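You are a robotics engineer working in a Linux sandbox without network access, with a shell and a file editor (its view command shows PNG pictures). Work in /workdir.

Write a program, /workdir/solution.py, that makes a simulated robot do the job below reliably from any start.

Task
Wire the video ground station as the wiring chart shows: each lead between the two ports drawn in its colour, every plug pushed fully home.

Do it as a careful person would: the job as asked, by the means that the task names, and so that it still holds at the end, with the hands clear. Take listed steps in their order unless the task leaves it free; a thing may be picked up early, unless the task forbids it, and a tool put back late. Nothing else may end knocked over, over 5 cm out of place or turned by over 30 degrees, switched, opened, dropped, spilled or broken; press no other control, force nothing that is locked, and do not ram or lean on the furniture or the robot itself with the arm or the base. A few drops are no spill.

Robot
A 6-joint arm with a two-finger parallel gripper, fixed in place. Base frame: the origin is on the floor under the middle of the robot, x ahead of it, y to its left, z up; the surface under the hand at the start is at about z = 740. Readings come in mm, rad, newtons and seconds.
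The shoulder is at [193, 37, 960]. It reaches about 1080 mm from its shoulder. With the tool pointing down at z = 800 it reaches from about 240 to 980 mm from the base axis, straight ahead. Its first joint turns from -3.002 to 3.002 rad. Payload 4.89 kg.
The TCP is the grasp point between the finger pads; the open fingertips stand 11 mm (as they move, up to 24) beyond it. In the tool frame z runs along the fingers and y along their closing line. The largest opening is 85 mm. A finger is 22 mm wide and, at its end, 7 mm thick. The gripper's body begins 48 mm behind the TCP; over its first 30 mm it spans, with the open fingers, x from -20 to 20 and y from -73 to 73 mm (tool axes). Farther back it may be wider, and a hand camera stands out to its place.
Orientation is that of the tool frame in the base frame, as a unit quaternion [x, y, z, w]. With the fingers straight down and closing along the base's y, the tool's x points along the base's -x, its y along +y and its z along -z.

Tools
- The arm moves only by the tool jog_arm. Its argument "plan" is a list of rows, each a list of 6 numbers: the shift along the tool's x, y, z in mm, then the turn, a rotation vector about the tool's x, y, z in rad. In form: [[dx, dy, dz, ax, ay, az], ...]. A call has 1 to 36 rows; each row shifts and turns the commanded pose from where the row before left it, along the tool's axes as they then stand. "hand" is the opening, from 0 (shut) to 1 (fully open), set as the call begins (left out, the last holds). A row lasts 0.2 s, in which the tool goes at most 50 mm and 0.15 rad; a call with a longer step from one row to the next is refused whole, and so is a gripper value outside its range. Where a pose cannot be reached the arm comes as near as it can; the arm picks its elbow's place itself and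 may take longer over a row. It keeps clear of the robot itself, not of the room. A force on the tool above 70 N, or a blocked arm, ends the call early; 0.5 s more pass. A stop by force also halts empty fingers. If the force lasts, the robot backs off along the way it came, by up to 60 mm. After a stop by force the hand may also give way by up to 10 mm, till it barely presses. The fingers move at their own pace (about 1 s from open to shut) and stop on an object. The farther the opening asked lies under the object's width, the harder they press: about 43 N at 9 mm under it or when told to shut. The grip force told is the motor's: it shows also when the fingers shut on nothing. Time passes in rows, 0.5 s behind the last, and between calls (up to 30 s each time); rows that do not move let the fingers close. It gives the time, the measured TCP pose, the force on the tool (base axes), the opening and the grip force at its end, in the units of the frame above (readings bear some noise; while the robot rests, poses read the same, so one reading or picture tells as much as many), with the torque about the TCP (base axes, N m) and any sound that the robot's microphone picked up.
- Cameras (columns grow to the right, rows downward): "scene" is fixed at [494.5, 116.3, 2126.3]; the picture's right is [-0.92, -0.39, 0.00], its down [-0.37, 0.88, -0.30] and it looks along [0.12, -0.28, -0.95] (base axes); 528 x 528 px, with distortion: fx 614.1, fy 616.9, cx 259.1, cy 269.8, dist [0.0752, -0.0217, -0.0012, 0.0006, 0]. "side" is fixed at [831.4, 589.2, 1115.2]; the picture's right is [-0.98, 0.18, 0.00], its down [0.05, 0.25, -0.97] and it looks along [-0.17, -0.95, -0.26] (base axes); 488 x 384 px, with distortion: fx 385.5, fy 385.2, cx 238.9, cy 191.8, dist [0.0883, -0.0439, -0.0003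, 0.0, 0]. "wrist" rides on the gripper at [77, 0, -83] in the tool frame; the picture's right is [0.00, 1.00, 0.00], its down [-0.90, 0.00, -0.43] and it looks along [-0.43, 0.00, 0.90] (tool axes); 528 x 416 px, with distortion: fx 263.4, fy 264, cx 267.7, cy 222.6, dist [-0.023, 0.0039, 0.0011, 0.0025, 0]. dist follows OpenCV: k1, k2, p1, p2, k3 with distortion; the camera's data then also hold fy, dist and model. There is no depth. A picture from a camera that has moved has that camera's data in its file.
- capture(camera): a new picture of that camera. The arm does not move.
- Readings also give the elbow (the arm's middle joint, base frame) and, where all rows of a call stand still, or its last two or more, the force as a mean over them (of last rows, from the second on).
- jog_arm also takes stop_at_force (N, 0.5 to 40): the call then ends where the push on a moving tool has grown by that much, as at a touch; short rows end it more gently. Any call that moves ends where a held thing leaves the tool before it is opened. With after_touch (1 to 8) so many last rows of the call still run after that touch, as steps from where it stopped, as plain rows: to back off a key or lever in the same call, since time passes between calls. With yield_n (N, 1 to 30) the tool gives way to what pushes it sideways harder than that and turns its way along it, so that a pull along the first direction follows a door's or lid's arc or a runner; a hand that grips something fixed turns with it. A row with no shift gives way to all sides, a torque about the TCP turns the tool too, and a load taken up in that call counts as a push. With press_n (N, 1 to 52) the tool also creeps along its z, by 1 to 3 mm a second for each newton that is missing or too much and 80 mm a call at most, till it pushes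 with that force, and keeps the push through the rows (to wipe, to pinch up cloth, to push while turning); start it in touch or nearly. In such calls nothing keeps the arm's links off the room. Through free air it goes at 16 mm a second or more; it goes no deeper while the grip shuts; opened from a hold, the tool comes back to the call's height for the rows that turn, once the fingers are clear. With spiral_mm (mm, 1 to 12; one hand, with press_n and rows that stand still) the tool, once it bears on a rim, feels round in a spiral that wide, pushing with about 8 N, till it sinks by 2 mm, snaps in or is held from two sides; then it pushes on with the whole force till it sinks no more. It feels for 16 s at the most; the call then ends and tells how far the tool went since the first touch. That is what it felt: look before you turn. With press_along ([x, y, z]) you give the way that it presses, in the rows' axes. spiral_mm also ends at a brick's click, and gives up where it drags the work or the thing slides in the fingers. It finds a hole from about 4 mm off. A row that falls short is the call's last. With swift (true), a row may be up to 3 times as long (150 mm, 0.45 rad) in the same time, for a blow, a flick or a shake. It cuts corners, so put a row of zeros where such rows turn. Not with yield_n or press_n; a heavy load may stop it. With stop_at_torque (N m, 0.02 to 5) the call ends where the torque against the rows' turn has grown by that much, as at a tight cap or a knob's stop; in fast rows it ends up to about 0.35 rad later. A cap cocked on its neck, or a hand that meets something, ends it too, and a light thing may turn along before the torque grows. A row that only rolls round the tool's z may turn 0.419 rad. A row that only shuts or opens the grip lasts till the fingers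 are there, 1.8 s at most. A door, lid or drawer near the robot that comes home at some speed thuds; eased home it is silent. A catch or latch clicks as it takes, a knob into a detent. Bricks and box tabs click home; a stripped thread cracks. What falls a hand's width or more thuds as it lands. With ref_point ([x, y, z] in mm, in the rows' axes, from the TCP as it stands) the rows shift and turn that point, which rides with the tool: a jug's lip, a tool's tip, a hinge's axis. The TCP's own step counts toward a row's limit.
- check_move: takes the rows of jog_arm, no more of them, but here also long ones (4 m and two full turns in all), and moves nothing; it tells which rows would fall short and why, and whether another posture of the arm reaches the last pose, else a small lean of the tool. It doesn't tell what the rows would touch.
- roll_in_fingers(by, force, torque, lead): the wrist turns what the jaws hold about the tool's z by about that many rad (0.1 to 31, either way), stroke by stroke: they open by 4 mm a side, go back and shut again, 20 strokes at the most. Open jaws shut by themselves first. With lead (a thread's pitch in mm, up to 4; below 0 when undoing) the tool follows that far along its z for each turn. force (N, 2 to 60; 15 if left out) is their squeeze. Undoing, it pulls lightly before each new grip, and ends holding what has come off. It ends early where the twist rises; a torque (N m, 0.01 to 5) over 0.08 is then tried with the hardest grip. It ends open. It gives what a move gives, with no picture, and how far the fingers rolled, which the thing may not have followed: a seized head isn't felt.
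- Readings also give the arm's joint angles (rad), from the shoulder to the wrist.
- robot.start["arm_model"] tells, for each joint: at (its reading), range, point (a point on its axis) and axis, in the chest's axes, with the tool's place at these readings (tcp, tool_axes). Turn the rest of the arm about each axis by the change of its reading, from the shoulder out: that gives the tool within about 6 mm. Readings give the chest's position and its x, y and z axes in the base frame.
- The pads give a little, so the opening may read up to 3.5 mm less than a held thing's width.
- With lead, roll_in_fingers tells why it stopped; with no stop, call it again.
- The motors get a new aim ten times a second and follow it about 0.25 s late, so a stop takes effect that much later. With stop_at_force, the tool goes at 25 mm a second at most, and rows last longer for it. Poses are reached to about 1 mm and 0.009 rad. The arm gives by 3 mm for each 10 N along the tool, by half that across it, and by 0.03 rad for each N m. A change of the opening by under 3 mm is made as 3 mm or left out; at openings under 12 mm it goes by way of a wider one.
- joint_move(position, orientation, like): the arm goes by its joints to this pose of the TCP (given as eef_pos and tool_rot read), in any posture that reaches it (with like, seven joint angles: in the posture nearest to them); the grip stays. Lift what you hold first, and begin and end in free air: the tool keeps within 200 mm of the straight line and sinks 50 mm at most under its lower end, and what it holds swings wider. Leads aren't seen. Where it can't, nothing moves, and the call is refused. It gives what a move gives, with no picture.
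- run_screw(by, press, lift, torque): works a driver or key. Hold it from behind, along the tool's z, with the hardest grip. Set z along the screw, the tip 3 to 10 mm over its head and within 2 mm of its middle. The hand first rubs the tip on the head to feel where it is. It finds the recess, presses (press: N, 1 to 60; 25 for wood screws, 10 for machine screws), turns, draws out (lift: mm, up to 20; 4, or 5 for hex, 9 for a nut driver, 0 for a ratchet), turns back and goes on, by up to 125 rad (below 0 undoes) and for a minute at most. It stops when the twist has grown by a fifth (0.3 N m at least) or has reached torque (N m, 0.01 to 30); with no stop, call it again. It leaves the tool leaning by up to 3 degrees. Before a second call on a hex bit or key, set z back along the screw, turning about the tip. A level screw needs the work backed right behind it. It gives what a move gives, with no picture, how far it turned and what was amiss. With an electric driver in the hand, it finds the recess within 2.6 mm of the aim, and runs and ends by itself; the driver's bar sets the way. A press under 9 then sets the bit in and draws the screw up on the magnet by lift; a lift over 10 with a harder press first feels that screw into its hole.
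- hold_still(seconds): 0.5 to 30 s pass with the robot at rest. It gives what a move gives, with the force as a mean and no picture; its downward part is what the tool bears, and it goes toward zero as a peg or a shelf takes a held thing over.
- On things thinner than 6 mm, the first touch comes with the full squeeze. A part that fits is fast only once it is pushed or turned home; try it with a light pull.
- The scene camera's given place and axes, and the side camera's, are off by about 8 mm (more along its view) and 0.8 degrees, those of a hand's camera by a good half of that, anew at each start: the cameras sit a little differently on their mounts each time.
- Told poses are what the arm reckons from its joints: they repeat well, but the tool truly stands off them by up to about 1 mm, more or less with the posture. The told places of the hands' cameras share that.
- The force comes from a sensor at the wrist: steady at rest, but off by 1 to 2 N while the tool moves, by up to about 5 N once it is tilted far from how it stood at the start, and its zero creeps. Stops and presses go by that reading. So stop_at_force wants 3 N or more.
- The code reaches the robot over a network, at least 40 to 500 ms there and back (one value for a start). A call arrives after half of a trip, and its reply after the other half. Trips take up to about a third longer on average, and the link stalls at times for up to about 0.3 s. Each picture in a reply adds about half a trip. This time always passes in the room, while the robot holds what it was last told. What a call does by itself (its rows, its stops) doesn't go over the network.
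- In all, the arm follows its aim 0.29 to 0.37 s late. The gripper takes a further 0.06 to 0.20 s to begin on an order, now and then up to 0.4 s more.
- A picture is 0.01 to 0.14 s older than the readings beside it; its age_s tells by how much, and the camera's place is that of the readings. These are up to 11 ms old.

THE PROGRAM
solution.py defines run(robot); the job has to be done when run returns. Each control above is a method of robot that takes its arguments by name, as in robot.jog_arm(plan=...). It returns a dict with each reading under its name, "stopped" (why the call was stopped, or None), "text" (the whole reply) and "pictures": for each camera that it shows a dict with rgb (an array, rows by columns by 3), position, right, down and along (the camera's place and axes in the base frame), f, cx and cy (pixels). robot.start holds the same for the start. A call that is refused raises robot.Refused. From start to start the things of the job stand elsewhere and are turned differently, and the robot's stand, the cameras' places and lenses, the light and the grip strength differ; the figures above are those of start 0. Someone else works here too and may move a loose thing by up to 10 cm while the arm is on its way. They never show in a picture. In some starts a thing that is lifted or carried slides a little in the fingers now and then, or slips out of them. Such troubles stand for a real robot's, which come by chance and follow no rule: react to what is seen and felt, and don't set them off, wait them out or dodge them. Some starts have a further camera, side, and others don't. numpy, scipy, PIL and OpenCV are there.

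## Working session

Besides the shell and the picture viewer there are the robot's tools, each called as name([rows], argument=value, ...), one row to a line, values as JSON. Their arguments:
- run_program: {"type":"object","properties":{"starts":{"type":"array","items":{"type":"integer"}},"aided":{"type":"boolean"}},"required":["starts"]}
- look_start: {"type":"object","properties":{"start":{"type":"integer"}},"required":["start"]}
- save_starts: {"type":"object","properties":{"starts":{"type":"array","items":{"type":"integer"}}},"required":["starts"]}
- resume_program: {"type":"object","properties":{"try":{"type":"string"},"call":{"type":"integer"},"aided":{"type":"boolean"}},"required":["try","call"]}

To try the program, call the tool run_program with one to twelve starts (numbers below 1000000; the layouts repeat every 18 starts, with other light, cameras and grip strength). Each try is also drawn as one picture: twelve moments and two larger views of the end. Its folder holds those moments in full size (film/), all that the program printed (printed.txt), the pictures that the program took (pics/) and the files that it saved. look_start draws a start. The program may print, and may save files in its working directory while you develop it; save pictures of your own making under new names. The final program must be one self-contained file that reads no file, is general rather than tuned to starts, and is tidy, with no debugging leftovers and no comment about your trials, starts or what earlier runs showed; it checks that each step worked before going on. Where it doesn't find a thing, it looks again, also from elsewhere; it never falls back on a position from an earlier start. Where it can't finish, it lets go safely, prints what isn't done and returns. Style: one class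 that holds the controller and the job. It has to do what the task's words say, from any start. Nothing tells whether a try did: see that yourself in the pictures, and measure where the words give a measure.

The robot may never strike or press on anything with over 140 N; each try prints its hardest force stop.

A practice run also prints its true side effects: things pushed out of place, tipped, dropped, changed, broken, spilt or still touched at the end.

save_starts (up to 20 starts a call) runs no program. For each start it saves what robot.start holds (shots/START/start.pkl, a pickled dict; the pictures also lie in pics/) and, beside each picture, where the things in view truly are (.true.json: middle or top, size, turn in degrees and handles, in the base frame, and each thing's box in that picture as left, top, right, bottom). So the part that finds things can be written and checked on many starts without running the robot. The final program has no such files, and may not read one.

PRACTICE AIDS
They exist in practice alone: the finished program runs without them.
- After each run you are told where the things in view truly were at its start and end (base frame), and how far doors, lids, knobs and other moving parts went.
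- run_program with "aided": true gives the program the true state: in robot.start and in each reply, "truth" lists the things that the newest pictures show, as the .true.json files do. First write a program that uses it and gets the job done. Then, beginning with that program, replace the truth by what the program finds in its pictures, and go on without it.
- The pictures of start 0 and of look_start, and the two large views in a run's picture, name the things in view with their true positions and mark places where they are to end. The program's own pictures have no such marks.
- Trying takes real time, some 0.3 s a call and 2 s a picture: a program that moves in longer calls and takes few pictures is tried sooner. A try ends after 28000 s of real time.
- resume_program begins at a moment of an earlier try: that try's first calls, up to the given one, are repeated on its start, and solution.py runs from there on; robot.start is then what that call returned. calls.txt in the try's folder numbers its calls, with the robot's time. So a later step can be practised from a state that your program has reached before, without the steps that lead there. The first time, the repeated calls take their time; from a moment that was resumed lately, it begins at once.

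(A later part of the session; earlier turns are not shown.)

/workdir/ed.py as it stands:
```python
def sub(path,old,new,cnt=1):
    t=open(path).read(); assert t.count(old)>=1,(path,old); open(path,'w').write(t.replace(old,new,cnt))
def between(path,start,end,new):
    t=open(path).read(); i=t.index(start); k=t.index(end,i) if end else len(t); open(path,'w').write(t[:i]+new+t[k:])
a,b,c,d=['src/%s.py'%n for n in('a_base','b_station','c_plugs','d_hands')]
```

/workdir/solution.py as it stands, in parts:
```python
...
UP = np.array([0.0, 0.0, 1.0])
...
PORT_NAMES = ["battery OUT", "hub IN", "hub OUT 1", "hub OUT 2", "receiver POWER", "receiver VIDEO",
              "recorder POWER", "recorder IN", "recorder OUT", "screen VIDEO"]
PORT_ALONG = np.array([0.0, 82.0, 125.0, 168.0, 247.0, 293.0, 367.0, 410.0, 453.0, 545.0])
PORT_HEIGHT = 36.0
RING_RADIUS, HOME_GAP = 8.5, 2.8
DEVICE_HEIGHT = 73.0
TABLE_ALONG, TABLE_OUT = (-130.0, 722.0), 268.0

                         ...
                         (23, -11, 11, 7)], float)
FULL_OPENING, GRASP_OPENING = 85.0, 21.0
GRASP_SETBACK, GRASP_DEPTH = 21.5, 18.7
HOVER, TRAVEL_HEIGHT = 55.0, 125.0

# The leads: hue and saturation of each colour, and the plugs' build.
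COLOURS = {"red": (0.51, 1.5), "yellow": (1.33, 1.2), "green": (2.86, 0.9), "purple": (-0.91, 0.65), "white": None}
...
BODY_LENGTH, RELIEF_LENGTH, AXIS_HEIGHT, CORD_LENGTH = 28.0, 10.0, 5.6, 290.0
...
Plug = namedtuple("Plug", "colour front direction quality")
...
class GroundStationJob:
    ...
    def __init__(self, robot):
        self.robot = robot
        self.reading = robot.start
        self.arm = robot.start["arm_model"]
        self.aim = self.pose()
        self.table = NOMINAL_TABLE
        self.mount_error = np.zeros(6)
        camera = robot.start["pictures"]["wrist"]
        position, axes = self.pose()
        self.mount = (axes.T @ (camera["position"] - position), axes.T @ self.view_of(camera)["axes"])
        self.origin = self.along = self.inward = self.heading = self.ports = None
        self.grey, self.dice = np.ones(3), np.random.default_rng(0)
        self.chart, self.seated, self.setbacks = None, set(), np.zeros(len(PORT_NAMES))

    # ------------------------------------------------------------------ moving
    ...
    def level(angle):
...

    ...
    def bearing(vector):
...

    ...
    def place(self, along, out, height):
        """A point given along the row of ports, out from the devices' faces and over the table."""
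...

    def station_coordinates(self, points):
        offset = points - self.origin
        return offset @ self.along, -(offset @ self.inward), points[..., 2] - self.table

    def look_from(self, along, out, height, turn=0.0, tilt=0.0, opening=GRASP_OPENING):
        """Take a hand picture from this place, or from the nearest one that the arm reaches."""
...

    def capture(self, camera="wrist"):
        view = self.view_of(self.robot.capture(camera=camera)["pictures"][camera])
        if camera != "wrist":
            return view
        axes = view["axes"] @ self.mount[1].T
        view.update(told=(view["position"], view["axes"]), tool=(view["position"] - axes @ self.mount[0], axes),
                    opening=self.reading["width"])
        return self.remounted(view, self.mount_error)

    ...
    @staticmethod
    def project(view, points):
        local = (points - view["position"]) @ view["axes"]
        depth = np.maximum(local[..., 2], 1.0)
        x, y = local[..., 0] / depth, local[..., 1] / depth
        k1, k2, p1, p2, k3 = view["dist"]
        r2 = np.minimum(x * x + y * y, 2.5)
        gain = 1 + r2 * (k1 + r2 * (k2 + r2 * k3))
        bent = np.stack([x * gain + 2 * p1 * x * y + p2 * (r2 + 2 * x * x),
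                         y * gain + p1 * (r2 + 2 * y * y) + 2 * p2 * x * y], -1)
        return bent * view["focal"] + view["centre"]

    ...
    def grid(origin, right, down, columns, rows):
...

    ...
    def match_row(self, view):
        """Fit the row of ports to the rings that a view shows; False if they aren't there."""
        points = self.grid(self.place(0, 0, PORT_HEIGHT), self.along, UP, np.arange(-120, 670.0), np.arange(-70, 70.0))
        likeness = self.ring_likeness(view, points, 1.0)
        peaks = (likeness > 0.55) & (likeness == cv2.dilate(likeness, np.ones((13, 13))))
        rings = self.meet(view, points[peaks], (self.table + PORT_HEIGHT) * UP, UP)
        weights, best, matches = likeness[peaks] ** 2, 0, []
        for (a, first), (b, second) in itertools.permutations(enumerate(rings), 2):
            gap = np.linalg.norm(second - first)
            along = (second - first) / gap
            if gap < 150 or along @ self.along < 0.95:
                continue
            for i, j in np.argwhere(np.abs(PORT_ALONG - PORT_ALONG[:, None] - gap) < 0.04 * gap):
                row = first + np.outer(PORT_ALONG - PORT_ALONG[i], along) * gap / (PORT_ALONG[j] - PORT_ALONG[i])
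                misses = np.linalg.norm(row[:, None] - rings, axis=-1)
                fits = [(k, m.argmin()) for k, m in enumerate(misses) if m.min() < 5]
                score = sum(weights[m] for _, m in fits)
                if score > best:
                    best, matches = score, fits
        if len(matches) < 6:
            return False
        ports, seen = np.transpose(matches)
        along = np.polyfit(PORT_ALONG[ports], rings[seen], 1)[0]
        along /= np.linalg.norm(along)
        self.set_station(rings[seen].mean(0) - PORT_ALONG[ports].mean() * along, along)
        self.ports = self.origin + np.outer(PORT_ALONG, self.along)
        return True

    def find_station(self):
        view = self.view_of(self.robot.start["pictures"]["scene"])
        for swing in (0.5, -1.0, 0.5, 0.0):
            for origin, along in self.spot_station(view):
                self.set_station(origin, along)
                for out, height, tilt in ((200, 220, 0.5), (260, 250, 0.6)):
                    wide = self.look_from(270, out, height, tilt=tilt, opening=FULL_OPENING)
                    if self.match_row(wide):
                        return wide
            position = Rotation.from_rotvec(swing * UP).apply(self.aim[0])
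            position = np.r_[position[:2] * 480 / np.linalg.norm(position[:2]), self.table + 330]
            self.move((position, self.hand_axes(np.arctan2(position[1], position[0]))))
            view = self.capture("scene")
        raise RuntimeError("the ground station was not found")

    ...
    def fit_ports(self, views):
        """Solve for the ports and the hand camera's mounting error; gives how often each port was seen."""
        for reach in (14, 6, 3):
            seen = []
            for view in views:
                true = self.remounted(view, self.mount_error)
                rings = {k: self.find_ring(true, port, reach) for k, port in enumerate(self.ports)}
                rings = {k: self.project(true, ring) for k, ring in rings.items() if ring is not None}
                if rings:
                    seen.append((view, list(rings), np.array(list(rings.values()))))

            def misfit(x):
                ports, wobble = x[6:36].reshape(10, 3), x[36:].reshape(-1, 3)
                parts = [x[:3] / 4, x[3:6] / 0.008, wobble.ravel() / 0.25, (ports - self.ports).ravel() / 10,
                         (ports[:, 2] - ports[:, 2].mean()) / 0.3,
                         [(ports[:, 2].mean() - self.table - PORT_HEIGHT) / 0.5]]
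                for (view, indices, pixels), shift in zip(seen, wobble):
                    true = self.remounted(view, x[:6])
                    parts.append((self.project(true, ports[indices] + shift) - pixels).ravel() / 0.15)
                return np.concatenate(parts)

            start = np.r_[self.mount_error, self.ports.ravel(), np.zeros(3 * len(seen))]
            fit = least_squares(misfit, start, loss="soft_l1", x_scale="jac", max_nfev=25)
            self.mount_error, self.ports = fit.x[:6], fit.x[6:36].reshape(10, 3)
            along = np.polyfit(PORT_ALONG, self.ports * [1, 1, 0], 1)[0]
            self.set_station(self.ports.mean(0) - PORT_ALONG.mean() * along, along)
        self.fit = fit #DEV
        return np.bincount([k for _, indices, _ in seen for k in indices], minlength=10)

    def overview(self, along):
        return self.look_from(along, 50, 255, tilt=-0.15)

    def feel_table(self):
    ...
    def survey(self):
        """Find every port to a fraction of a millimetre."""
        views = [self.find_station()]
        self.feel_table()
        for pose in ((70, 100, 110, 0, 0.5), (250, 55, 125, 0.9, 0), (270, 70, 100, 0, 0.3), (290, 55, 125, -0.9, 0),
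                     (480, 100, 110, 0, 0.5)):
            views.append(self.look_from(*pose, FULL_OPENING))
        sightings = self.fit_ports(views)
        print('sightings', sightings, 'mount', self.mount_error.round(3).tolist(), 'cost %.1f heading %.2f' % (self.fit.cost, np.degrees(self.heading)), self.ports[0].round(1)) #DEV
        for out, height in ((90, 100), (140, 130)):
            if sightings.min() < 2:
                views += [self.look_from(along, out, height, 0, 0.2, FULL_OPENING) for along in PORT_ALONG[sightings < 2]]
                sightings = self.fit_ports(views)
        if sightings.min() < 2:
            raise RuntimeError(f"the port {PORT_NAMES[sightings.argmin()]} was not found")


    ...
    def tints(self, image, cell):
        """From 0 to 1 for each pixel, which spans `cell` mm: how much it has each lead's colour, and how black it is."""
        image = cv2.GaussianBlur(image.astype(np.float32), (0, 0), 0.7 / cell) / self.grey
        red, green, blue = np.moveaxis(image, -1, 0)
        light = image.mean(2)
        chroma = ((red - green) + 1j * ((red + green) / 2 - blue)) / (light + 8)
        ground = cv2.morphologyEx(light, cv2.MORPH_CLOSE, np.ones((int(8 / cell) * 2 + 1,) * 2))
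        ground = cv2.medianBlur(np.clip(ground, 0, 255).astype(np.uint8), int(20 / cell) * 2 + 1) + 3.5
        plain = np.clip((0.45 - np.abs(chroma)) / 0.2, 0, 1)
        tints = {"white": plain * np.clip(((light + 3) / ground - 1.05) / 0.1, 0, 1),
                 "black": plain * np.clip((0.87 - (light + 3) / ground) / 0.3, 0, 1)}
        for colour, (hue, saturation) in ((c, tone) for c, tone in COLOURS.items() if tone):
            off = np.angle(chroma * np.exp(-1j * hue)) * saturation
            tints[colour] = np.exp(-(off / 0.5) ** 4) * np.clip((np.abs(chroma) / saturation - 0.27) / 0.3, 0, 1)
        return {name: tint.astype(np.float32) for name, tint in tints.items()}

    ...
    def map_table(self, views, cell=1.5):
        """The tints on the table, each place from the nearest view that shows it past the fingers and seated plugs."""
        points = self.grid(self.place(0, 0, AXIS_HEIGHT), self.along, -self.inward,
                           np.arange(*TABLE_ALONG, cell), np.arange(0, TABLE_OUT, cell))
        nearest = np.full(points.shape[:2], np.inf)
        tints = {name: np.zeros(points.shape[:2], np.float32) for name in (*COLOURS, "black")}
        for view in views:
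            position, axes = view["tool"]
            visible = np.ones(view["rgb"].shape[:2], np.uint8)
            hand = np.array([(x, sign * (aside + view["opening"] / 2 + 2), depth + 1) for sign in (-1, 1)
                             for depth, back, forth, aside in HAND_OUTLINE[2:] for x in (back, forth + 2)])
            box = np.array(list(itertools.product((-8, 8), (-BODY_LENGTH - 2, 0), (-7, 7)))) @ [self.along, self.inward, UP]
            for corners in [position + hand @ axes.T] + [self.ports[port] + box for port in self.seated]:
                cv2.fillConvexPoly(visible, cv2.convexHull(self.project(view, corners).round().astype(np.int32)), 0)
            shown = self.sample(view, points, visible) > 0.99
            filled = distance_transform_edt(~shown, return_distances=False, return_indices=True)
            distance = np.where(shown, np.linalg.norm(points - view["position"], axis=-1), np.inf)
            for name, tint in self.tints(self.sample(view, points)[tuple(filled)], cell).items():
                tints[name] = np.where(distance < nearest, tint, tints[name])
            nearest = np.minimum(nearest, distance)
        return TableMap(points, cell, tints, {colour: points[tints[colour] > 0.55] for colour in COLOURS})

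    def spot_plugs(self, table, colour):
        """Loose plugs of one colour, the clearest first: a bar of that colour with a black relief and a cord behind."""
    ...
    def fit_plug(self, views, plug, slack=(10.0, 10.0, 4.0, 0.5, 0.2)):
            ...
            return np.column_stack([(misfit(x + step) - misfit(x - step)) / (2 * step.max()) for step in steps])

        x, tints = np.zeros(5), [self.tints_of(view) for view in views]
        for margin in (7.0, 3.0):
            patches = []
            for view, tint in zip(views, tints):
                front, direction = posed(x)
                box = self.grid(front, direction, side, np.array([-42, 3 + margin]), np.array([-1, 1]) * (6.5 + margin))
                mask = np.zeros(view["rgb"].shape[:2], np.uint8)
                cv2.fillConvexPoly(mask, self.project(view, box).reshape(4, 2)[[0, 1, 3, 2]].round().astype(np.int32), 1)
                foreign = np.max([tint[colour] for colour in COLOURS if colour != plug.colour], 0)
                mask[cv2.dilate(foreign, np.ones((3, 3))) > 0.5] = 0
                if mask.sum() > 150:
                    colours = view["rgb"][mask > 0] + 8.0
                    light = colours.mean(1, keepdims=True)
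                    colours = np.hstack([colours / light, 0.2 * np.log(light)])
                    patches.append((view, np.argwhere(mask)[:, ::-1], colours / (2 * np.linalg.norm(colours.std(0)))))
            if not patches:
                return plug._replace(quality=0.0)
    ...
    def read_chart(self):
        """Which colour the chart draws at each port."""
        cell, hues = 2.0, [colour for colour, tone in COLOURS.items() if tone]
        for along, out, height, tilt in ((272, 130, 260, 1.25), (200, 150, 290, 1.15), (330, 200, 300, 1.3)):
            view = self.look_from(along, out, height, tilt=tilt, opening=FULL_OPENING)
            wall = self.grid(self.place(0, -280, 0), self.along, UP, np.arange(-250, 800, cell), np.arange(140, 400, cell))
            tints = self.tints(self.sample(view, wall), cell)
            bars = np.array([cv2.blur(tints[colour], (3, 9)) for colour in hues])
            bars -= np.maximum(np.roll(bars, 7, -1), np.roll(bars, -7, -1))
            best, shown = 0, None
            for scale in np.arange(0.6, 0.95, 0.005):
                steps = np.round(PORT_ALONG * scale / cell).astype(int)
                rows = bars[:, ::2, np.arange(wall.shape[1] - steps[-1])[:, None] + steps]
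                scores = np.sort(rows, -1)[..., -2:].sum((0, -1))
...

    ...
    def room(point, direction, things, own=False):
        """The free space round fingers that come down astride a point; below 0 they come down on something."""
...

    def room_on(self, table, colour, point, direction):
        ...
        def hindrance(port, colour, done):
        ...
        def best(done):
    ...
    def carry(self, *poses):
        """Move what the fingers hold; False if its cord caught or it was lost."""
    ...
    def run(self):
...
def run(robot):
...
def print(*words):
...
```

```bash
cd /workdir && cat src/d_hands.py
```

```text
    # ------------------------------------------------------------------ choosing what to take next, and where

    @staticmethod
    def room(point, direction, things, own=False):
        """The free space round fingers that come down astride a point; below 0 they come down on something."""
        offsets = (things - point) * [1, 1, 0]
        ahead, aside = np.abs(offsets @ direction), np.abs(offsets @ np.cross(UP, direction))
        gaps = np.maximum(ahead - 12, aside - GRASP_OPENING / 2 - 7.5)[(aside > 10) | (not own)]
        return np.sort(np.r_[gaps, [99.0] * 4])[3]

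    def room_on(self, table, colour, point, direction):
        return min(self.room(point, direction, things, other == colour) for other, things in table.leads.items())

    def bare_spots(self, table, near, colour=None):
        """Places on the table near a point, first those with the most room beside leads of other colours."""
        spots = self.grid(self.place(0, 0, 0), self.along, -self.inward,
                          np.arange(TABLE_ALONG[0] + 70, TABLE_ALONG[1] - 70, 8), np.arange(80, TABLE_OUT - 65, 8))
        spots = spots.reshape(-1, 3)
        taken = [points for other, points in table.leads.items() if other != colour]
        taken += [self.place(PORT_ALONG[port], out, 0) for port in self.seated for out in range(0, 110, 2)]
        free = cKDTree(np.vstack([*taken, np.zeros((4, 3))])).query(spots, 4)[0][:, -1]
        distance = np.linalg.norm(spots - near, axis=1)
        return spots[np.argsort(distance + 10 * np.maximum(distance - 130, 0) + 12 * np.maximum(45 - free, 0))]

    def resting_place(self, table, plug, sense):
        """Where to lay a plug so that it is easily taken again, and a direction that leaves its cord behind it."""
        middle = np.vstack([table.leads[plug.colour], plug.front]).mean(0)
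        near = self.place(PORT_ALONG[self.ports_of(plug.colour)].mean() + self.dice.uniform(-40, 40), 110, 0)
        for spot in self.bare_spots(table, near, plug.colour)[:300:3]:
            turn = np.arctan2((middle - spot) @ self.along, (spot - middle) @ self.inward)
            way = self.level(self.heading + np.clip(turn if sense > 0 else np.sign(turn) * np.pi, -1.3, 1.3))
            axes = self.hand_axes(self.bearing(sense * way))
            if self.is_clear(spot + 20 * UP, axes) and self.can_reach(spot + 110 * UP, axes):
                return spot, way
        return self.within_reach(near, self.hand_axes(self.heading)), sense * self.inward

    def hold_pose(self, point, direction):
        """A pose with the fingertips astride a point of a lead, leaning if it is far away; None if there is none."""
        upright = self.hand_axes(self.bearing(direction))
        sideways = np.cross(point, UP) / np.hypot(*point[:2])
        tips = np.array([[x, y, self.finger_reach(GRASP_OPENING)] for x in (-11, 11) for y in (-17, 17)])
        for lean in (0.0, 0.06, 0.12, 0.18):
            axes = Rotation.from_rotvec(lean * sideways).as_matrix() @ upright
            position = point - GRASP_DEPTH * axes[:, 2]
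            lowest = (position + tips @ axes.T)[:, 2].min()
            position = position - max(self.table + 0.5 - lowest, 0) * axes[:, 2]
            if self.is_clear(position, axes) and self.can_reach(position + (HOVER + 10) * UP, axes):
                return position, axes
        return None

    def port_pose(self, port, held):
        """The hand's pose in which the held plug is home in a port, rolled if it is far away; None if there is none."""
        for roll in (0.0, 0.06, -0.06, 0.12, -0.12, 0.18, -0.18, 0.26, -0.26):
            axes = self.hand_axes(self.heading, np.arcsin(held.direction[2]), roll)
            position = self.ports[port] - axes @ held.front
            if self.is_clear(position - 2 * self.inward, axes) and self.can_reach(position + 6 * self.inward, axes):
                return position, axes
        return None

    def ports_of(self, colour):
        return [port for port, drawn in enumerate(self.chart) if drawn == colour]

    def loose_plugs(self, table):
        """The loose plugs on the table, by the port that each is to go to."""
        loose = {}
        for colour in COLOURS:
            ports = [port for port in self.ports_of(colour) if port not in self.seated]
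            plugs = self.spot_plugs(table, colour)[:len(ports)] if ports else []
            if len(plugs) == 1:
                ports.sort(key=lambda port: np.linalg.norm(self.ports[port] - plugs[0].front))
            plugs.sort(key=lambda plug: (plug.front - BODY_LENGTH * plug.direction) @ self.along)
            loose.update(zip(ports, plugs))
        return loose

    @staticmethod
    def likely_cord(first, second):
        """About where a lead lies between two plugs, from the first plug's front to the second's."""
        share = np.linspace(0, 1, 150)[:, None]
        ends = [plug.front - (BODY_LENGTH + RELIEF_LENGTH) * plug.direction for plug in (first, second)]
        for bow in np.arange(10, 260, 10):
            cord = ((1 - share) ** 3 * ends[0] + 3 * share * (1 - share) ** 2 * (ends[0] - bow * first.direction)
                    + 3 * share ** 2 * (1 - share) * (ends[1] - bow * second.direction) + share ** 3 * ends[1])
            if np.linalg.norm(np.diff(cord, axis=0), axis=1).sum() > CORD_LENGTH:
                break
        return np.vstack([np.linspace(first.front, ends[0], 20), cord, np.linspace(ends[1], second.front, 20)])

    def next_port(self, table, loose):
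        """The port to begin with, in the order that leaves the fewest cords lying over plugs still to be taken."""
        @functools.lru_cache(None)
        def hindrance(port, colour, done):
            plug = loose[port]
            point, own = plug.front - GRASP_SETBACK * plug.direction, colour == plug.colour
            if not done:
                unfit = own and (plug.quality < 0.6 or self.hold_pose(point, plug.direction) is None)
                return np.clip((6 - self.room(point, plug.direction, table.leads[colour], own)) / 10, 0, 1) + 0.5 * unfit
            ends = [Plug(colour, self.ports[k], self.inward, 1) if k in done | self.seated else loose.get(k)
                    for k in sorted(self.ports_of(colour), key=lambda k: k != port)]
            if None in ends:
                return 0.0
            cord = self.likely_cord(*ends)[65 if own else 0:]
            along, out, _ = self.station_coordinates(point)
            roofed = any(abs(along - PORT_ALONG[k]) < 42 and out < 62 for k in done)
            return np.clip((22 - self.room(point, plug.direction, cord)) / 28, 0, 1) + roofed

        @functools.lru_cache(None)
        def best(done):
            return min(((sum(hindrance(port, colour, done & ports) for colour, ports in leads.items())
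                         + 1e-4 * np.linalg.norm(loose[port].front - self.ports[port]) + self.setbacks[port] ** 1.5
                         + 0.92 * best(done | {port})[0], port) for port in loose if port not in done), default=(0, None))

        leads = {colour: frozenset(self.ports_of(colour)) for colour in COLOURS}
        print('  plan cost %.2f' % best(frozenset())[0], {k: (*np.round(self.station_coordinates(p.front)[:2]).astype(int).tolist(), round(np.degrees(self.bearing(p.direction) - self.heading)), round(float(p.quality), 2)) for k, p in loose.items() if p.quality < 0.7}) #DEV
        return best(frozenset())[1]

    # ------------------------------------------------------------------ handling plugs

    def look_closely(self, plug):
        """Look at a plug from near by and to one side; gives the view, its map and the plug, or None if it is gone."""
        side, axes = np.cross(UP, plug.direction), self.hand_axes(self.heading)
        side *= 70 * np.sign(side @ (0.3 * self.along - self.inward))
        above = plug.front - 25 * plug.direction + 35 * self.inward + 125 * UP
        position = self.within_reach(above + side if self.can_reach(above + side, axes) else above - side, axes)
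        along, out, _ = self.station_coordinates(position)
        view = self.look_from(along, out, 130, tilt=np.clip(((plug.front - position) @ self.inward) / 180, 0, 0.5))
        table = self.map_table([view])
        guesses = sorted(self.spot_plugs(table, plug.colour), key=lambda guess: np.linalg.norm(guess.front - plug.front))
        guesses = [guess for guess in guesses if np.linalg.norm(guess.front - plug.front) < 32]
        for guess in guesses + [plug]:
            fitted = self.fit_plug([view], guess, (10, 10, 0.5, 0.5, 0.02))
            if fitted.quality > 0.5 and fitted.direction @ guess.direction > 0.95:
                return view, table, fitted
        return view, table, guesses[0]._replace(quality=0.0) if guesses else None

    def hover(self, position, axes):
        return self.travel(position + HOVER * UP, axes, GRASP_OPENING)

    def holds_plug(self):
        return 9.5 < self.reading["width"] < 13.9

    def grip(self, position, axes):
        """Go down to a pose until the fingertips touch, and shut them; False if they were held up high above it."""
        if self.move((position + 14 * UP, axes), step=15, stop_at_force=8):
            self.straighten(position, UP)
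            self.move((self.aim[0] - 15.5 * UP, axes), step=1.5, stop_at_force=5)
        short = self.pose()[0][2] - position[2]
        print('  down: short %.1f' % short, self.reading['force'], (self.pose()[0] - position).round(1)) #DEV
        if short > 6:
            return False
        if short > 2:
            self.move((self.pose()[0] + 0.8 * UP, axes))
        self.jog(np.zeros((4, 6)), hand=0.0)
        return True

    def let_go(self):
        """Open the fingers a little and lift the hand straight up."""
        self.jog(np.zeros((3, 6)), hand=GRASP_OPENING / FULL_OPENING)
        position, axes = self.aim
        self.move((position + 25 * UP, axes), step=12, stop_at_force=10)
        self.move((np.r_[position[:2], max(self.table + TRAVEL_HEIGHT, self.aim[0][2])], axes))

    def carry(self, *poses):
        """Move what the fingers hold; False if its cord caught or it was lost."""
        return self.move(*poses, step=20, stop_at_force=6.5)

    def lift(self, height):
        """Raise what the fingers hold and draw it back from the devices."""
        position, axes = self.aim
        lifted = np.r_[position[:2], self.table + height]
        return self.carry((lifted, axes), (lifted - max(85 - self.station_coordinates(lifted)[1], 0) * self.inward, axes))

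    def pick(self, view, plug):
        """Grip a plug by its body; gives it in the tool's frame, or None with the hand empty."""
        if not self.hover(*self.hold_pose(plug.front - GRASP_SETBACK * plug.direction, plug.direction)):
            return None
        views = [view, self.capture()]
        seen = self.fit_plug(views, plug)
        heights = seen.front[2] - np.array([0, BODY_LENGTH]) * seen.direction[2] - self.table - AXIS_HEIGHT
        print('  seen', np.round(self.station_coordinates(seen.front), 1), 'yaw %.0f' % np.degrees(self.bearing(seen.direction) - self.heading), 'heights', heights.round(1), 'q %.2f' % seen.quality) #DEV
        if seen.quality < 0.4 or np.linalg.norm((seen.front - plug.front)[:2]) > 6:
            return None
        if heights.max() < 1.5:
            flat = Plug(plug.colour, np.r_[seen.front[:2], self.table + AXIS_HEIGHT], self.level(self.bearing(seen.direction)), 0)
            seen = self.fit_plug(views, flat, (3, 3, 0.05, 0.1, 0.001))
        pose = self.hold_pose(seen.front - GRASP_SETBACK * seen.direction, seen.direction)
        if pose is None:
            return None
        if not self.grip(*pose) or not self.holds_plug():
            print('  bad width', self.reading["width"]) #DEV
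            self.let_go()
            return None
        position, axes = self.pose()
        front, direction = axes.T @ (seen.front - position), axes.T @ seen.direction * [1, 0, 1]
        print('  width %.1f' % self.reading["width"], front.round(1), direction.round(3)) #DEV
        return Plug(plug.colour, front * [1, 0, 1], direction / np.linalg.norm(direction), seen.quality)

    def check_hold(self, held):
        """The held plug, corrected by where a picture shows the ends of its relief and body, and by how far."""
        view = self.capture()
        position, axes = view["tool"]
        frame = np.column_stack([held.direction, [0, 1, 0], np.cross(held.direction, [0, 1, 0])])
        span = np.arange(-9, 9.1, 0.25)
        end, rear, front = self.plug_edges(view, position + axes @ held.front, axes @ held.direction, span)
        front *= np.exp(-((span - span[rear.argmax()]) / 4) ** 2)
        shifts = span[np.argmax([end, rear, front], 1)]
        camera = frame.T @ (axes.T @ (view["position"] - position) - held.front)
        places, heights = PLUG_EDGES.T
        slants = (places - camera[0]) / (camera[2] - heights)
        slopes = np.column_stack([np.ones(3), slants, slants * (places + BODY_LENGTH / 2)])
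        print('  held: edges', shifts, 'w', self.reading['width']) #DEV
        trusted = 3 if abs(shifts[2] - shifts[1]) < 2 else 2
        spread, slopes, shifts = np.diag([0.5, 0.6, 0.025]) ** 2, slopes[:trusted], shifts[:trusted]
        weights = np.linalg.solve(slopes @ spread @ slopes.T + 0.16 * np.eye(trusted), shifts)
        ahead, up, pitch = spread @ slopes.T @ weights
        return held._replace(front=held.front + frame @ [ahead, 0, up + pitch * BODY_LENGTH / 2],
                             direction=frame @ [np.cos(pitch), 0, np.sin(pitch)]), np.abs(shifts).max()

    def push_home(self, home, axes):
        """Push the held plug into the port that it stands before; True if it snapped in all the way."""
        def gap():
            return (home - self.pose()[0]) @ self.inward

        def push(force):
            self.move((self.aim[0] + (gap() + 0.4 * force + 4) * self.inward, axes), step=1, stop_at_force=force)
            print('  push %d: gap %.1f' % (force, gap()), self.reading.get("heard"), ((self.pose()[0] - home) @ np.array([self.along, UP]).T).round(1), self.reading['force']) #DEV
            heard = str(self.reading.get("heard"))
            if not self.reading["stopped"]:
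                self.move((self.pose()[0] - 3 * self.inward, axes), step=3)
                print('  relaxed: gap %.1f' % gap(), self.reading['force']) #DEV
            return "snap" in heard

        snapped = push(9)
        if gap() > 7.5:
            self.jog(np.zeros((10, 6)), press_n=12, spiral_mm=4, press_along=(axes.T @ self.inward).tolist())
            snapped = "snap" in str(self.reading.get("heard"))
            self.aim = self.pose()
            print('  spiral: gap %.1f' % gap(), self.reading['stopped']) #DEV
            if gap() > 7.0:
                return False
        snapped = push(24) or snapped
        if not snapped and gap() > 0:
            snapped = push(32)
        return snapped and gap() < 2.5

    def insert(self, held, port):
        """Bring the held plug to a port and push it home; False leaves it in the hand, clear of the port."""
        pin, goal = PIN_LENGTH[held.colour], self.port_pose(port, held)
        if not self.lift(75) or goal is None or (held.front - GRASP_SETBACK * held.direction)[2] > GRASP_DEPTH + 3.3:
            return False
        if not self.carry((goal[0] - 60 * self.inward + 18 * UP, goal[1])) or not self.holds_plug():
            return False
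        held, slid = self.check_hold(held)
        goal = self.port_pose(port, held)
        if goal is None or slid > 2.5:
            return False
        home, axes = goal
        before = home - (pin + 6) * self.inward
        if self.carry((before - 12 * self.inward, axes), (before, axes)):
            self.straighten(before, self.inward)
            if self.push_home(home, axes):
                return True
        self.move((self.pose()[0] - (pin + 8) * self.inward, axes), step=5, stop_at_force=30)
        return False

    def put_down(self, table, plug, height, trail=0.0, sense=1):
        """Lay a plug on a bare spot. The fingers hold its lead `trail` mm behind it, facing its way if sense is 1."""
        spot, way = self.resting_place(table, plug, sense)
        print('  put down at', np.round(self.station_coordinates(spot)), round(np.degrees(self.bearing(way) - self.heading))) #DEV
        upright, top = self.hand_axes(self.bearing(sense * way)), max(75, trail + 45)
        if self.reading["width"] > 1 and self.lift(top) and self.carry((spot + top * UP + trail / 4 * way, upright)):
            self.carry((spot - trail * 0.65 * way + (height + 10) * UP, upright))
        position, axes = self.aim
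        self.move((np.r_[position[:2], self.table + height], axes), step=3, stop_at_force=5)
        self.let_go()

    def shift(self, table, plug, setbacks):
        """Move a plug that can't be taken well to a bare spot, by whatever part of its lead is free."""
        holds = [(plug.front - back * plug.direction, plug.direction, back) for back in (21, 15, 27, 33)]
        holds += self.trace_cord(table, plug)
        costs = [1.5 * max(3 - self.room_on(table, plug.colour, point, direction), 0) + 0.07 * back
                 + self.dice.uniform(0, 1 + 2 * setbacks) for point, direction, back in holds]
        for (point, direction, back), sense in itertools.product((holds[k] for k in np.argsort(costs)), (1, -1)):
            pose = self.hold_pose(point, sense * direction)
            if pose and self.hover(*pose):
                print('  shift by hold at', back, sense, 'room %.1f' % self.room_on(table, plug.colour, point, direction)) #DEV
                if self.grip(*pose) and 1.0 < self.reading["width"] < 13.9:
                    print('  width', self.reading["width"]) #DEV
                    trail = min(back + 10, 95) if back > 35 else 0
                    self.put_down(table, plug, self.pose()[0][2] - self.table, trail, sense)
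                else:
                    print('  bad width', self.reading["width"]) #DEV
                    self.let_go()
                return

    def connect(self, table, plug, port):
        """Have one go at a loose plug; True if it is now in its port."""
        setbacks = self.setbacks[port]
        view, close, seen = self.look_closely(plug)
        if seen is None:
            print('  not seen closely') #DEV
            if setbacks:
                self.shift(table, plug, setbacks)
            return False
        plug, point = seen, seen.front - GRASP_SETBACK * seen.direction
        room = max(self.room_on(shown, plug.colour, point, plug.direction) for shown in (table, close))
        least_room = -9 if setbacks > 1 and self.dice.uniform() < 0.6 else -3
        print('  close: q %.2f room %.1f' % (plug.quality, room), least_room) #DEV
        if not plug.quality or room < least_room or not self.hold_pose(point, plug.direction):
            self.shift(table, plug, setbacks)
            return False
        held = self.pick(view, plug)
        if held is None:
            return False
        height = self.pose()[0][2] - self.table
        if not self.insert(held, port):
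            self.put_down(table, plug, height)
            return False
        self.let_go()
        return True

    # ------------------------------------------------------------------ the job

    def inspect(self, port):
        """The gap of a port's plug as seen from close by, and from either side if it doesn't look home."""
        gap = np.inf
        for aside in (0, 45, -45):
            if abs(gap) > HOME_GAP:
                gap = min(gap, self.gap_at(self.look_from(PORT_ALONG[port] + aside, 15, 135), port), key=abs)
        return gap

    def check_seated(self, table, views):
        """See that the plugs put in are still home, and take out one that isn't; True if all are."""
        for port in sorted(self.seated):
            gap = self.gap_at(min(views, key=lambda view: np.linalg.norm(view["position"] - self.ports[port])), port)
            if abs(gap) > HOME_GAP:
                gap = self.inspect(port)
            if gap > HOME_GAP:
                print('  UNSEATED', port, gap) #DEV
                self.seated.remove(port)
                self.take_out(table, port, gap)
                return False
        return True

    def take_out(self, table, port, gap):
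        """If a plug hangs loosely in a port, draw it out and lay it on the table, to be put in afresh."""
        colour = self.chart[port]
        goal = self.port_pose(port, Plug(colour, np.array([-GRASP_SETBACK, 0, GRASP_DEPTH]), -np.eye(3)[0], 1))
        if gap > PIN_LENGTH[colour] + 3 or goal is None:
            return
        position, axes = goal[0] - gap * self.inward, goal[1]
        if not self.hover(position, axes):
            return
        if self.grip(position, axes) and self.holds_plug():
            self.move((position - 25 * self.inward, axes), step=5, stop_at_force=30)
            self.put_down(table, Plug(colour, self.ports[port], self.inward, 1), AXIS_HEIGHT + GRASP_DEPTH)
        else:
            self.let_go()

    def search(self, table):
        """Look for the missing plugs in their ports, and over the table from other places than before."""
        for port in set(range(len(PORT_NAMES))) - self.seated:
            gap = self.inspect(port)
            if gap > HOME_GAP:
                self.take_out(table, port, gap)
            else:
                self.seated.add(port)
        return [self.look_from(along + self.dice.uniform(-50, 50), self.dice.uniform(20, 90), 190, tilt=-0.1)
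                for along in (20, 200, 380, 560)]

    def wire(self):
        """Put in one plug after another, looking over the whole table before each."""
        for _ in range(45):
            places = sorted((110, 480), key=lambda along: abs(along - self.station_coordinates(self.aim[0])[0]))
            views = [self.overview(along) for along in places]
            table = self.map_table(views)
            if not self.check_seated(table, views):
                continue
            print('  gaps', *getattr(self, 'gaps', [])); self.gaps = [] #DEV
            if len(self.seated) == len(PORT_NAMES):
                return
            loose = self.loose_plugs(table)
            if not loose:
                print('  SEARCH') #DEV
                table = self.map_table(self.search(table))
                loose = self.loose_plugs(table)
            if loose:
                port = self.next_port(table, loose)
                p = loose[port]; print(p.colour, 'try', port, '%.0fs' % self.reading['clock'], np.round(self.station_coordinates(p.front)[:2]), round(np.degrees(self.bearing(p.direction) - self.heading)), 'q %.2f' % p.quality) #DEV
                if self.connect(table, loose[port], port):
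                    self.seated.add(port)
                else:
                    self.setbacks[port] += 1

    def withdraw(self):
        """Lay down whatever the fingers still hold and lift the hand clear."""
        position, axes = self.aim
        if self.reading["width"] < 14 and self.reading["grip_force"] > 5:
            self.move((np.r_[position[:2], self.table + 24], axes), step=3, stop_at_force=5)
        if self.aim[0][2] < self.table + TRAVEL_HEIGHT - 5:
            self.let_go()

    def run(self):
        try:
            self.survey()
            self.chart = self.read_chart()
            self.wire()
        except (RuntimeError, self.robot.Refused) as trouble:
            print("Stopped:", trouble)
        self.withdraw()
        missing = [name for port, name in enumerate(PORT_NAMES) if port not in self.seated]
        print("Not plugged in: " + ", ".join(missing) if missing else "All leads are plugged in as the chart shows.")
        print('!%.0fs' % self.reading['clock']) #DEV


def run(robot):
    GroundStationJob(robot).run()
```

```bash
cd /workdir && cat > final.sh <<'E'
#!/bin/bash
cd /workdir
cat src/a_base.py src/b_station.py src/c_plugs.py src/d_hands.py | grep -v '#DEV$' > solution.py
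python -c "import solution" && awk 'length > 120 {print FILENAME": "FNR": "length}' solution.py; wc -l solution.py
E
chmod +x final.sh; ./final.sh; python -m pyflakes solution.py 2>&1 | head; cat src/harness.py; cat hook.py; cat build.sh; tail -c 200 src/a_base.py | od -c | tail -3;  tail -c 100 src/b_station.py | od -c | tail -3; tail -c 100 src/c_plugs.py | od -c | tail -3
```

```text
solution.py: 425: 122
solution.py: 434: 121
solution.py: 465: 124
solution.py: 570: 121
solution.py: 626: 123
solution.py: 736: 121
solution.py: 750: 122
solution.py: 766: 121
solution.py: 808: 122
solution.py: 820: 130
1036 solution.py
python3.13: No module named pyflakes


_run, _print, _lines, _log = run, print, [], []


def print(*words):
    line = ' '.join(str(w) for w in words).replace('np.float64', '')
    _lines.append('%4d %s' % (len(_log), line))
    if line.startswith('!') or line[:1].isupper():
        _print(line)


def run(robot):
    import pickle, time

    class Spy:
        start = robot.start
        Refused = robot.Refused

        def __getattr__(self, name):
            def call(**kw):
                r = getattr(robot, name)(**kw)
                _log.append((name, kw, r))
                if name == 'jog_arm' and 'out of reach' in r['text']:
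                    print('    SHORT', [l for l in r['text'].split('\n') if 'out of reach' in l][0][50:])
                if name == 'jog_arm' and (r['stopped'] and ('as much as was asked' not in r['stopped'] or kw.get('stop_at_force') in (8, 10, 6.5)) or r.get('heard') and 'snap' not in str(r['heard'])):
                    print('    STOP', (r['stopped'] or '')[:150], r.get('heard'))
                return r
            return call
    try:
        _run(Spy())
    finally:
        pickle.dump((robot.start, _log), open('log.pkl', 'wb'))
        open('dbg.txt', 'w').write('\n'.join(_lines) + '\n')
        text = '\n'.join(_lines)
        _print('cpu %.0f' % time.process_time(), *['%s %d' % (w.strip(), text.count(w)) for w in (' try ', 'shift by', 'spiral', 'bad width', 'STOP', 'UNSEATED', 'SHORT', 'ASTRAY', 'SEARCH', 'relaxed') if w in text])


_J = GroundStationJob
_n = {'push': 0, 'hold': 0}
_push_home, _check_hold = _J.push_home, _J.check_hold


def push_home(self, home, axes):
    _n['push'] += 1
    gap = lambda: (home - self.pose()[0]) @ self.inward
    if _n['push'] in (1, 4, 7, 10, 13):
        self.move((self.aim[0] + (gap() + 5) * self.inward, axes), step=1, stop_at_force=8)
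        print('  HOOK half in: gap %.1f' % gap(), self.reading.get('heard'))
        return True
    return _push_home(self, home, axes)


def check_hold(self, held):
    _n['hold'] += 1
    if _n['hold'] in (3, 8, 11):
        print('  HOOK drop')
        self.jog(np.zeros((3, 6)), hand=0.4)
        self.jog(np.zeros((3, 6)), hand=0.0)
    return _check_hold(self, held)


_J.push_home, _J.check_hold = push_home, check_hold
#!/bin/sh
cd /workdir && cat src/a_base.py src/b_station.py src/c_plugs.py src/d_hands.py src/harness.py > solution.py && python -c "import solution"
0000260   o   n   e   ,       c   v   2   .   I   N   T   E   R   _   L
0000300   I   N   E   A   R   )  \n  \n
0000310
0000120   ]   }       w   a   s       n   o   t       f   o   u   n   d
0000140   "   )  \n  \n
0000144
0000120   c   o   u   l   d       n   o   t       b   e       r   e   a
0000140   d   "   )  \n
0000144
```

```bash
cd /workdir && for s in 87 92 46 37 50 62; do echo "== $s"; tail -5 runs/014_start$s/printed.txt; grep -c 'try' runs/014_start$s/dbg.txt; grep -E 'UNSEATED|SEARCH|ASTRAY|Stopped|not seen' runs/014_start$s/dbg.txt; done
```

```text
== 87
All leads are plugged in as the chart shows.
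!1133s
cpu 73 try 20 shift by 1 bad width 1 STOP 5 UNSEATED 5 ASTRAY 1
20
  72   UNSEATED 2 7.75
 179   UNSEATED 2 7.25
 300   UNSEATED 5 6.25
 407   UNSEATED 9 5.75
 445   ASTRAY [-1.2  3.3 -2.1]
 495   UNSEATED 0 6.75
== 92
All leads are plugged in as the chart shows.
!1033s
cpu 72 try 19 shift by 1 STOP 5 UNSEATED 5 ASTRAY 1
19
  53   UNSEATED 4 7.0
 159   UNSEATED 0 inf
 254   UNSEATED 5 6.25
 292   ASTRAY [-3.4  2.6  0.1]
 362   UNSEATED 9 5.75
 467   UNSEATED 3 8.0
== 46
All leads are plugged in as the chart shows.
!1321s
cpu 83 try 27 shift by 7 bad width 1 STOP 7 UNSEATED 5 ASTRAY 2
27
  53   UNSEATED 6 7.0
 134   ASTRAY [-3.4  1.8 -2.3]
 162   UNSEATED 5 6.5
 200   ASTRAY [-2.2  3.4  0.4]
 304   UNSEATED 9 5.5
 517   UNSEATED 4 8.0
 603   UNSEATED 4 inf
== 37
All leads are plugged in as the chart shows.
!1371s
cpu 83 try 24 shift by 3 STOP 7 UNSEATED 7 ASTRAY 1
24
  53   UNSEATED 9 5.25
  93   ASTRAY [ 2.3 -1.7 -3.5]
 161   UNSEATED 2 8.0
 270   UNSEATED 6 7.0
 378   UNSEATED 4 7.0
 471   UNSEATED 5 6.0
 572   UNSEATED 3 inf
 628   UNSEATED 6 3.0
== 50
All leads are plugged in as the chart shows.
!1143s
cpu 74 try 21 shift by 2 STOP 5 UNSEATED 5
21
  53   UNSEATED 7 5.5
 160   UNSEATED 0 6.75
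 285   UNSEATED 7 6.25
 394   UNSEATED 3 6.5
 482   UNSEATED 5 inf
== 62
All leads are plugged in as the chart shows.
!1147s
cpu 81 try 24 shift by 3 spiral 1 bad width 2 STOP 6 UNSEATED 5
24
  53   UNSEATED 0 inf
 148   UNSEATED 4 inf
 244   UNSEATED 7 6.0
 353   UNSEATED 2 17.0
 501   UNSEATED 7 5.75
```

```bash
cd /workdir && cat > tidy1.py <<'E'
from ed import *
sub(b, """                views += [self.look_from(along, out, height, 0, 0.2, FULL_OPENING) for along in PORT_ALONG[sightings < 2]]
""", """                for along in PORT_ALONG[sightings < 2]:
                    views.append(self.look_from(along, out, height, 0, 0.2, FULL_OPENING))
""")
sub(c, '''"""From 0 to 1 for each pixel, which spans `cell` mm: how much it has each lead's colour, and how black it is."""''',
       '''"""For each pixel of `cell` mm, from 0 to 1: how much it has each lead's colour, and how black it is."""''')
sub(c, """            box = np.array(list(itertools.product((-8, 8), (-BODY_LENGTH - 2, 0), (-7, 7)))) @ [self.along, self.inward, UP]
""", "")
sub(c, """        for view in views:
            position, axes = view["tool"]
            visible""", """        box = list(itertools.product((-8, 8), (-BODY_LENGTH - 2, 0), (-7, 7))) @ np.array([self.along, self.inward, UP])
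        for view in views:
            position, axes = view["tool"]
            visible""")
sub(c, """                mask = np.zeros(view["rgb"].shape[:2], np.uint8)
                cv2.fillConvexPoly(mask, self.project(view, box).reshape(4, 2)[[0, 1, 3, 2]].round().astype(np.int32), 1)
""", """                corners = self.project(view, box).reshape(4, 2)[[0, 1, 3, 2]].round().astype(np.int32)
                mask = cv2.fillConvexPoly(np.zeros(view["rgb"].shape[:2], np.uint8), corners, 1)
""")
sub(c, """        cell, hues = 2.0, [colour for colour, tone in COLOURS.items() if tone]
""", """        cell, hues = 2.0, [colour for colour, tone in COLOURS.items() if tone]
        wall = self.grid(self.place(0, -280, 0), self.along, UP, np.arange(-250, 800, cell), np.arange(140, 400, cell))
""")
sub(c, """            wall = self.grid(self.place(0, -280, 0), self.along, UP, np.arange(-250, 800, cell), np.arange(140, 400, cell))
            tints""", """            tints""")
sub(d, """                return np.clip((6 - self.room(point, plug.direction, table.leads[colour], own)) / 10, 0, 1) + 0.5 * unfit
""", """                room = self.room(point, plug.direction, table.leads[colour], own)
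                return np.clip((6 - room) / 10, 0, 1) + 0.5 * unfit
""")
sub(d, """            return min(((sum(hindrance(port, colour, done & ports) for colour, ports in leads.items())
                         + 1e-4 * np.linalg.norm(loose[port].front - self.ports[port]) + self.setbacks[port] ** 1.5
                         + 0.92 * best(done | {port})[0], port) for port in loose if port not in done), default=(0, None))
""", """            costs = [(sum(hindrance(port, colour, done & ports) for colour, ports in leads.items())
                      + 1e-4 * np.linalg.norm(loose[port].front - self.ports[port]) + self.setbacks[port] ** 1.5
                      + 0.92 * best(done | {port})[0], port) for port in loose if port not in done]
            return min(costs, default=(0, None))
""")
sub(d, """        guesses = sorted(self.spot_plugs(table, plug.colour), key=lambda guess: np.linalg.norm(guess.front - plug.front))
        guesses = [guess for guess in guesses if np.linalg.norm(guess.front - plug.front) < 32]
""", """        guesses = [one for one in self.spot_plugs(table, plug.colour) if np.linalg.norm(one.front - plug.front) < 32]
        guesses.sort(key=lambda guess: np.linalg.norm(guess.front - plug.front))
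""")
sub(d, '''"""Look at a plug from near by and to one side; gives the view, its map and the plug, or None if it is gone."""''',
       '''"""Look at a plug from near by and to one side; gives the view, its map and the plug (None if it is gone)."""''')
sub(d, '''"""Move what the fingers hold; False if its cord caught or it was lost."""''',
       '''"""Move what the fingers hold; False if its cord caught or it left the fingers."""''')
sub(d, """        return self.carry((lifted, axes), (lifted - max(85 - self.station_coordinates(lifted)[1], 0) * self.inward, axes))
""", """        drawn_back = lifted - max(85 - self.station_coordinates(lifted)[1], 0) * self.inward
        return self.carry((lifted, axes), (drawn_back, axes))
""")
sub(d, """            flat = Plug(plug.colour, np.r_[seen.front[:2], self.table + AXIS_HEIGHT], self.level(self.bearing(seen.direction)), 0)
""", """            flat = seen._replace(front=np.r_[seen.front[:2], self.table + AXIS_HEIGHT],
                                 direction=self.level(self.bearing(seen.direction)))
""")
sub(a, """        self.origin = self.along = self.inward = self.heading = self.ports = None
        self.grey, self.dice = np.ones(3), np.random.default_rng(0)
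        self.chart, self.seated, self.setbacks = None, set(), np.zeros(len(PORT_NAMES))
""", """        self.origin = self.along = self.inward = self.heading = self.ports = self.chart = None
        self.grey = np.ones(3)
        self.dice = np.random.default_rng(0)
        self.seated = set()
        self.setbacks = np.zeros(len(PORT_NAMES))
""")
sub(a, """PORT_HEIGHT = 36.0
RING_RADIUS, HOME_GAP = 8.5, 2.8
DEVICE_HEIGHT = 73.0
TABLE_ALONG""", """PORT_HEIGHT, RING_RADIUS, DEVICE_HEIGHT = 36.0, 8.5, 73.0
# The widest gap that a picture shows between a device's face and a plug that is home.
HOME_GAP = 2.8
# The part of the table where leads are looked for: along the row, and out from the devices' faces.
TABLE_ALONG""")
sub(a, """FULL_OPENING, GRASP_OPENING = 85.0, 21.0
GRASP_SETBACK, GRASP_DEPTH = 21.5, 18.7
HOVER""", """FULL_OPENING, GRASP_OPENING = 85.0, 21.0
# A plug is held this far behind its body's front, with its axis this far beyond the TCP.
GRASP_SETBACK, GRASP_DEPTH = 21.5, 18.7
HOVER""")
E
python tidy1.py && python - <<'E'
for f in ['a_base','b_station','c_plugs']:
    p=f'/workdir/src/{f}.py'; s=open(p).read().rstrip('\n')+'\n'; open(p,'w').write(s)
for f in ['b_station','c_plugs','d_hands']:
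    p=f'/workdir/src/{f}.py'; s='\n'+open(p).read().lstrip('\n'); open(p,'w').write(s)
E
./final.sh; cat > lint.py <<'E'
import ast,re,sys
src=open('/workdir/solution.py').read(); t=ast.parse(src)
# module-level names
names=[]
for n in t.body:
    if isinstance(n,(ast.Import,ast.ImportFrom)): names+=[(a.asname or a.name) for a in n.names]
    if isinstance(n,ast.Assign): names+=[x.id for tg in n.targets for x in ast.walk(tg) if isinstance(x,ast.Name)]
for n in names:
    if len(re.findall(r'\b'+n+r'\b',src))<2: print('unused global',n)
cls=[n for n in t.body if isinstance(n,ast.ClassDef)][0]
for f in cls.body:
    if not isinstance(f,ast.FunctionDef): continue
    if f.name not in('__init__','run') and len(re.findall(r'\.'+f.name+r'\b',src))<1: print('unused method',f.name)
    st={x.id for x in ast.walk(f) if isinstance(x,ast.Name) and isinstance(x.ctx,ast.Store)}|{a.arg for x in ast.walk(f) if isinstance(x,ast.arguments) for a in x.args}
    ld={x.id for x in ast.walk(f) if isinstance(x,ast.Name) and isinstance(x.ctx,ast.Load)}
    for n in st-ld-{'_','self'}: print('unused local',f.name,n)
    import builtins
    fn={x.name for x in ast.walk(f) if isinstance(x,ast.FunctionDef)}|{x.name for x in ast.walk(f) if isinstance(x,ast.ExceptHandler)}|{x.kwarg.arg for x in ast.walk(f) if isinstance(x,ast.arguments) and x.kwarg}|{x.vararg.arg for x in ast.walk(f) if isinstance(x,ast.arguments) and x.vararg}
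    for n in ld-st-set(names)-set(dir(builtins))-fn: print('undefined',f.name,n)
    if not ast.get_docstring(f): print('no doc',f.name)
meths={f.name for f in cls.body if isinstance(f,ast.FunctionDef)}
attrs={x.attr for x in ast.walk(cls) if isinstance(x,ast.Attribute) and isinstance(x.value,ast.Name) and x.value.id=='self' and isinstance(x.ctx,ast.Store)}
used={x.attr for x in ast.walk(cls) if isinstance(x,ast.Attribute) and isinstance(x.value,ast.Name) and x.value.id=='self' and isinstance(x.ctx,ast.Load)}
print('undefined attrs',used-meths-attrs,'unused attrs',attrs-used)
E
python lint.py
```

```text
1044 solution.py
no doc __init__
no doc pose
no doc level
no doc bearing
undefined move step
undefined move rest
no doc station_coordinates
no doc view_of
no doc capture
no doc project
no doc grid
no doc set_station
unused local match_row a
unused local match_row b
no doc find_station
no doc overview
no doc tints_of
no doc room_on
no doc ports_of
no doc hover
no doc holds_plug
no doc run
undefined attrs set() unused attrs set()
```

```bash
cd /workdir && cat > tidy2.py <<'E'
from ed import *
sub(b, "for (a, first), (b, second) in itertools.permutations(enumerate(rings), 2):", "for first, second in itertools.permutations(rings, 2):")
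sub(b, """    def find_station(self):
""", '''    def find_station(self):
        """Find the row of ports, swinging the arm out of the scene camera's way if need be; gives a view of it."""
''')
sub(b, """    def overview(self, along):
""", '''    def overview(self, along):
        """A view from high over the table in front of the devices."""
''')
sub(a, """    def capture(self, camera="wrist"):
""", '''    def capture(self, camera="wrist"):
        """A new view; one from the hand also holds the tool's pose and the opening."""
''')
sub(a, """    def station_coordinates(self, points):
""", '''    def station_coordinates(self, points):
        """How far points lie along the row of ports, out from the devices' faces and over the table."""
''')
sub(a, """    def project(view, points):
""", '''    def project(view, points):
        """The pixels at which a view shows points."""
''')
sub(d, """    def room_on(self, table, colour, point, direction):
""", '''    def room_on(self, table, colour, point, direction):
        """The free space for the fingers among all leads, astride a point of the lead of this colour."""
''')
sub(d, """    def run(self):
""", '''    def run(self):
        """Do the whole job, and say what is left undone."""
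''')
E
python tidy2.py && ./final.sh && python lint.py | grep -v 'no doc' ; grep -nE 'print|open\(|pickle|import' solution.py
```

```text
1051 solution.py
undefined move step
undefined move rest
undefined attrs set() unused attrs set()
2:import functools
3:import itertools
4:from collections import namedtuple
6:import cv2
7:import numpy as np
8:from scipy.ndimage import distance_transform_edt, gaussian_filter1d, maximum_filter1d
9:from scipy.optimize import least_squares
10:from scipy.spatial import cKDTree
11:from scipy.spatial.transform import Rotation
1044:            print("Stopped:", trouble)
1047:        print("Not plugged in: " + ", ".join(missing) if missing else "All leads are plugged in as the chart shows.")
```

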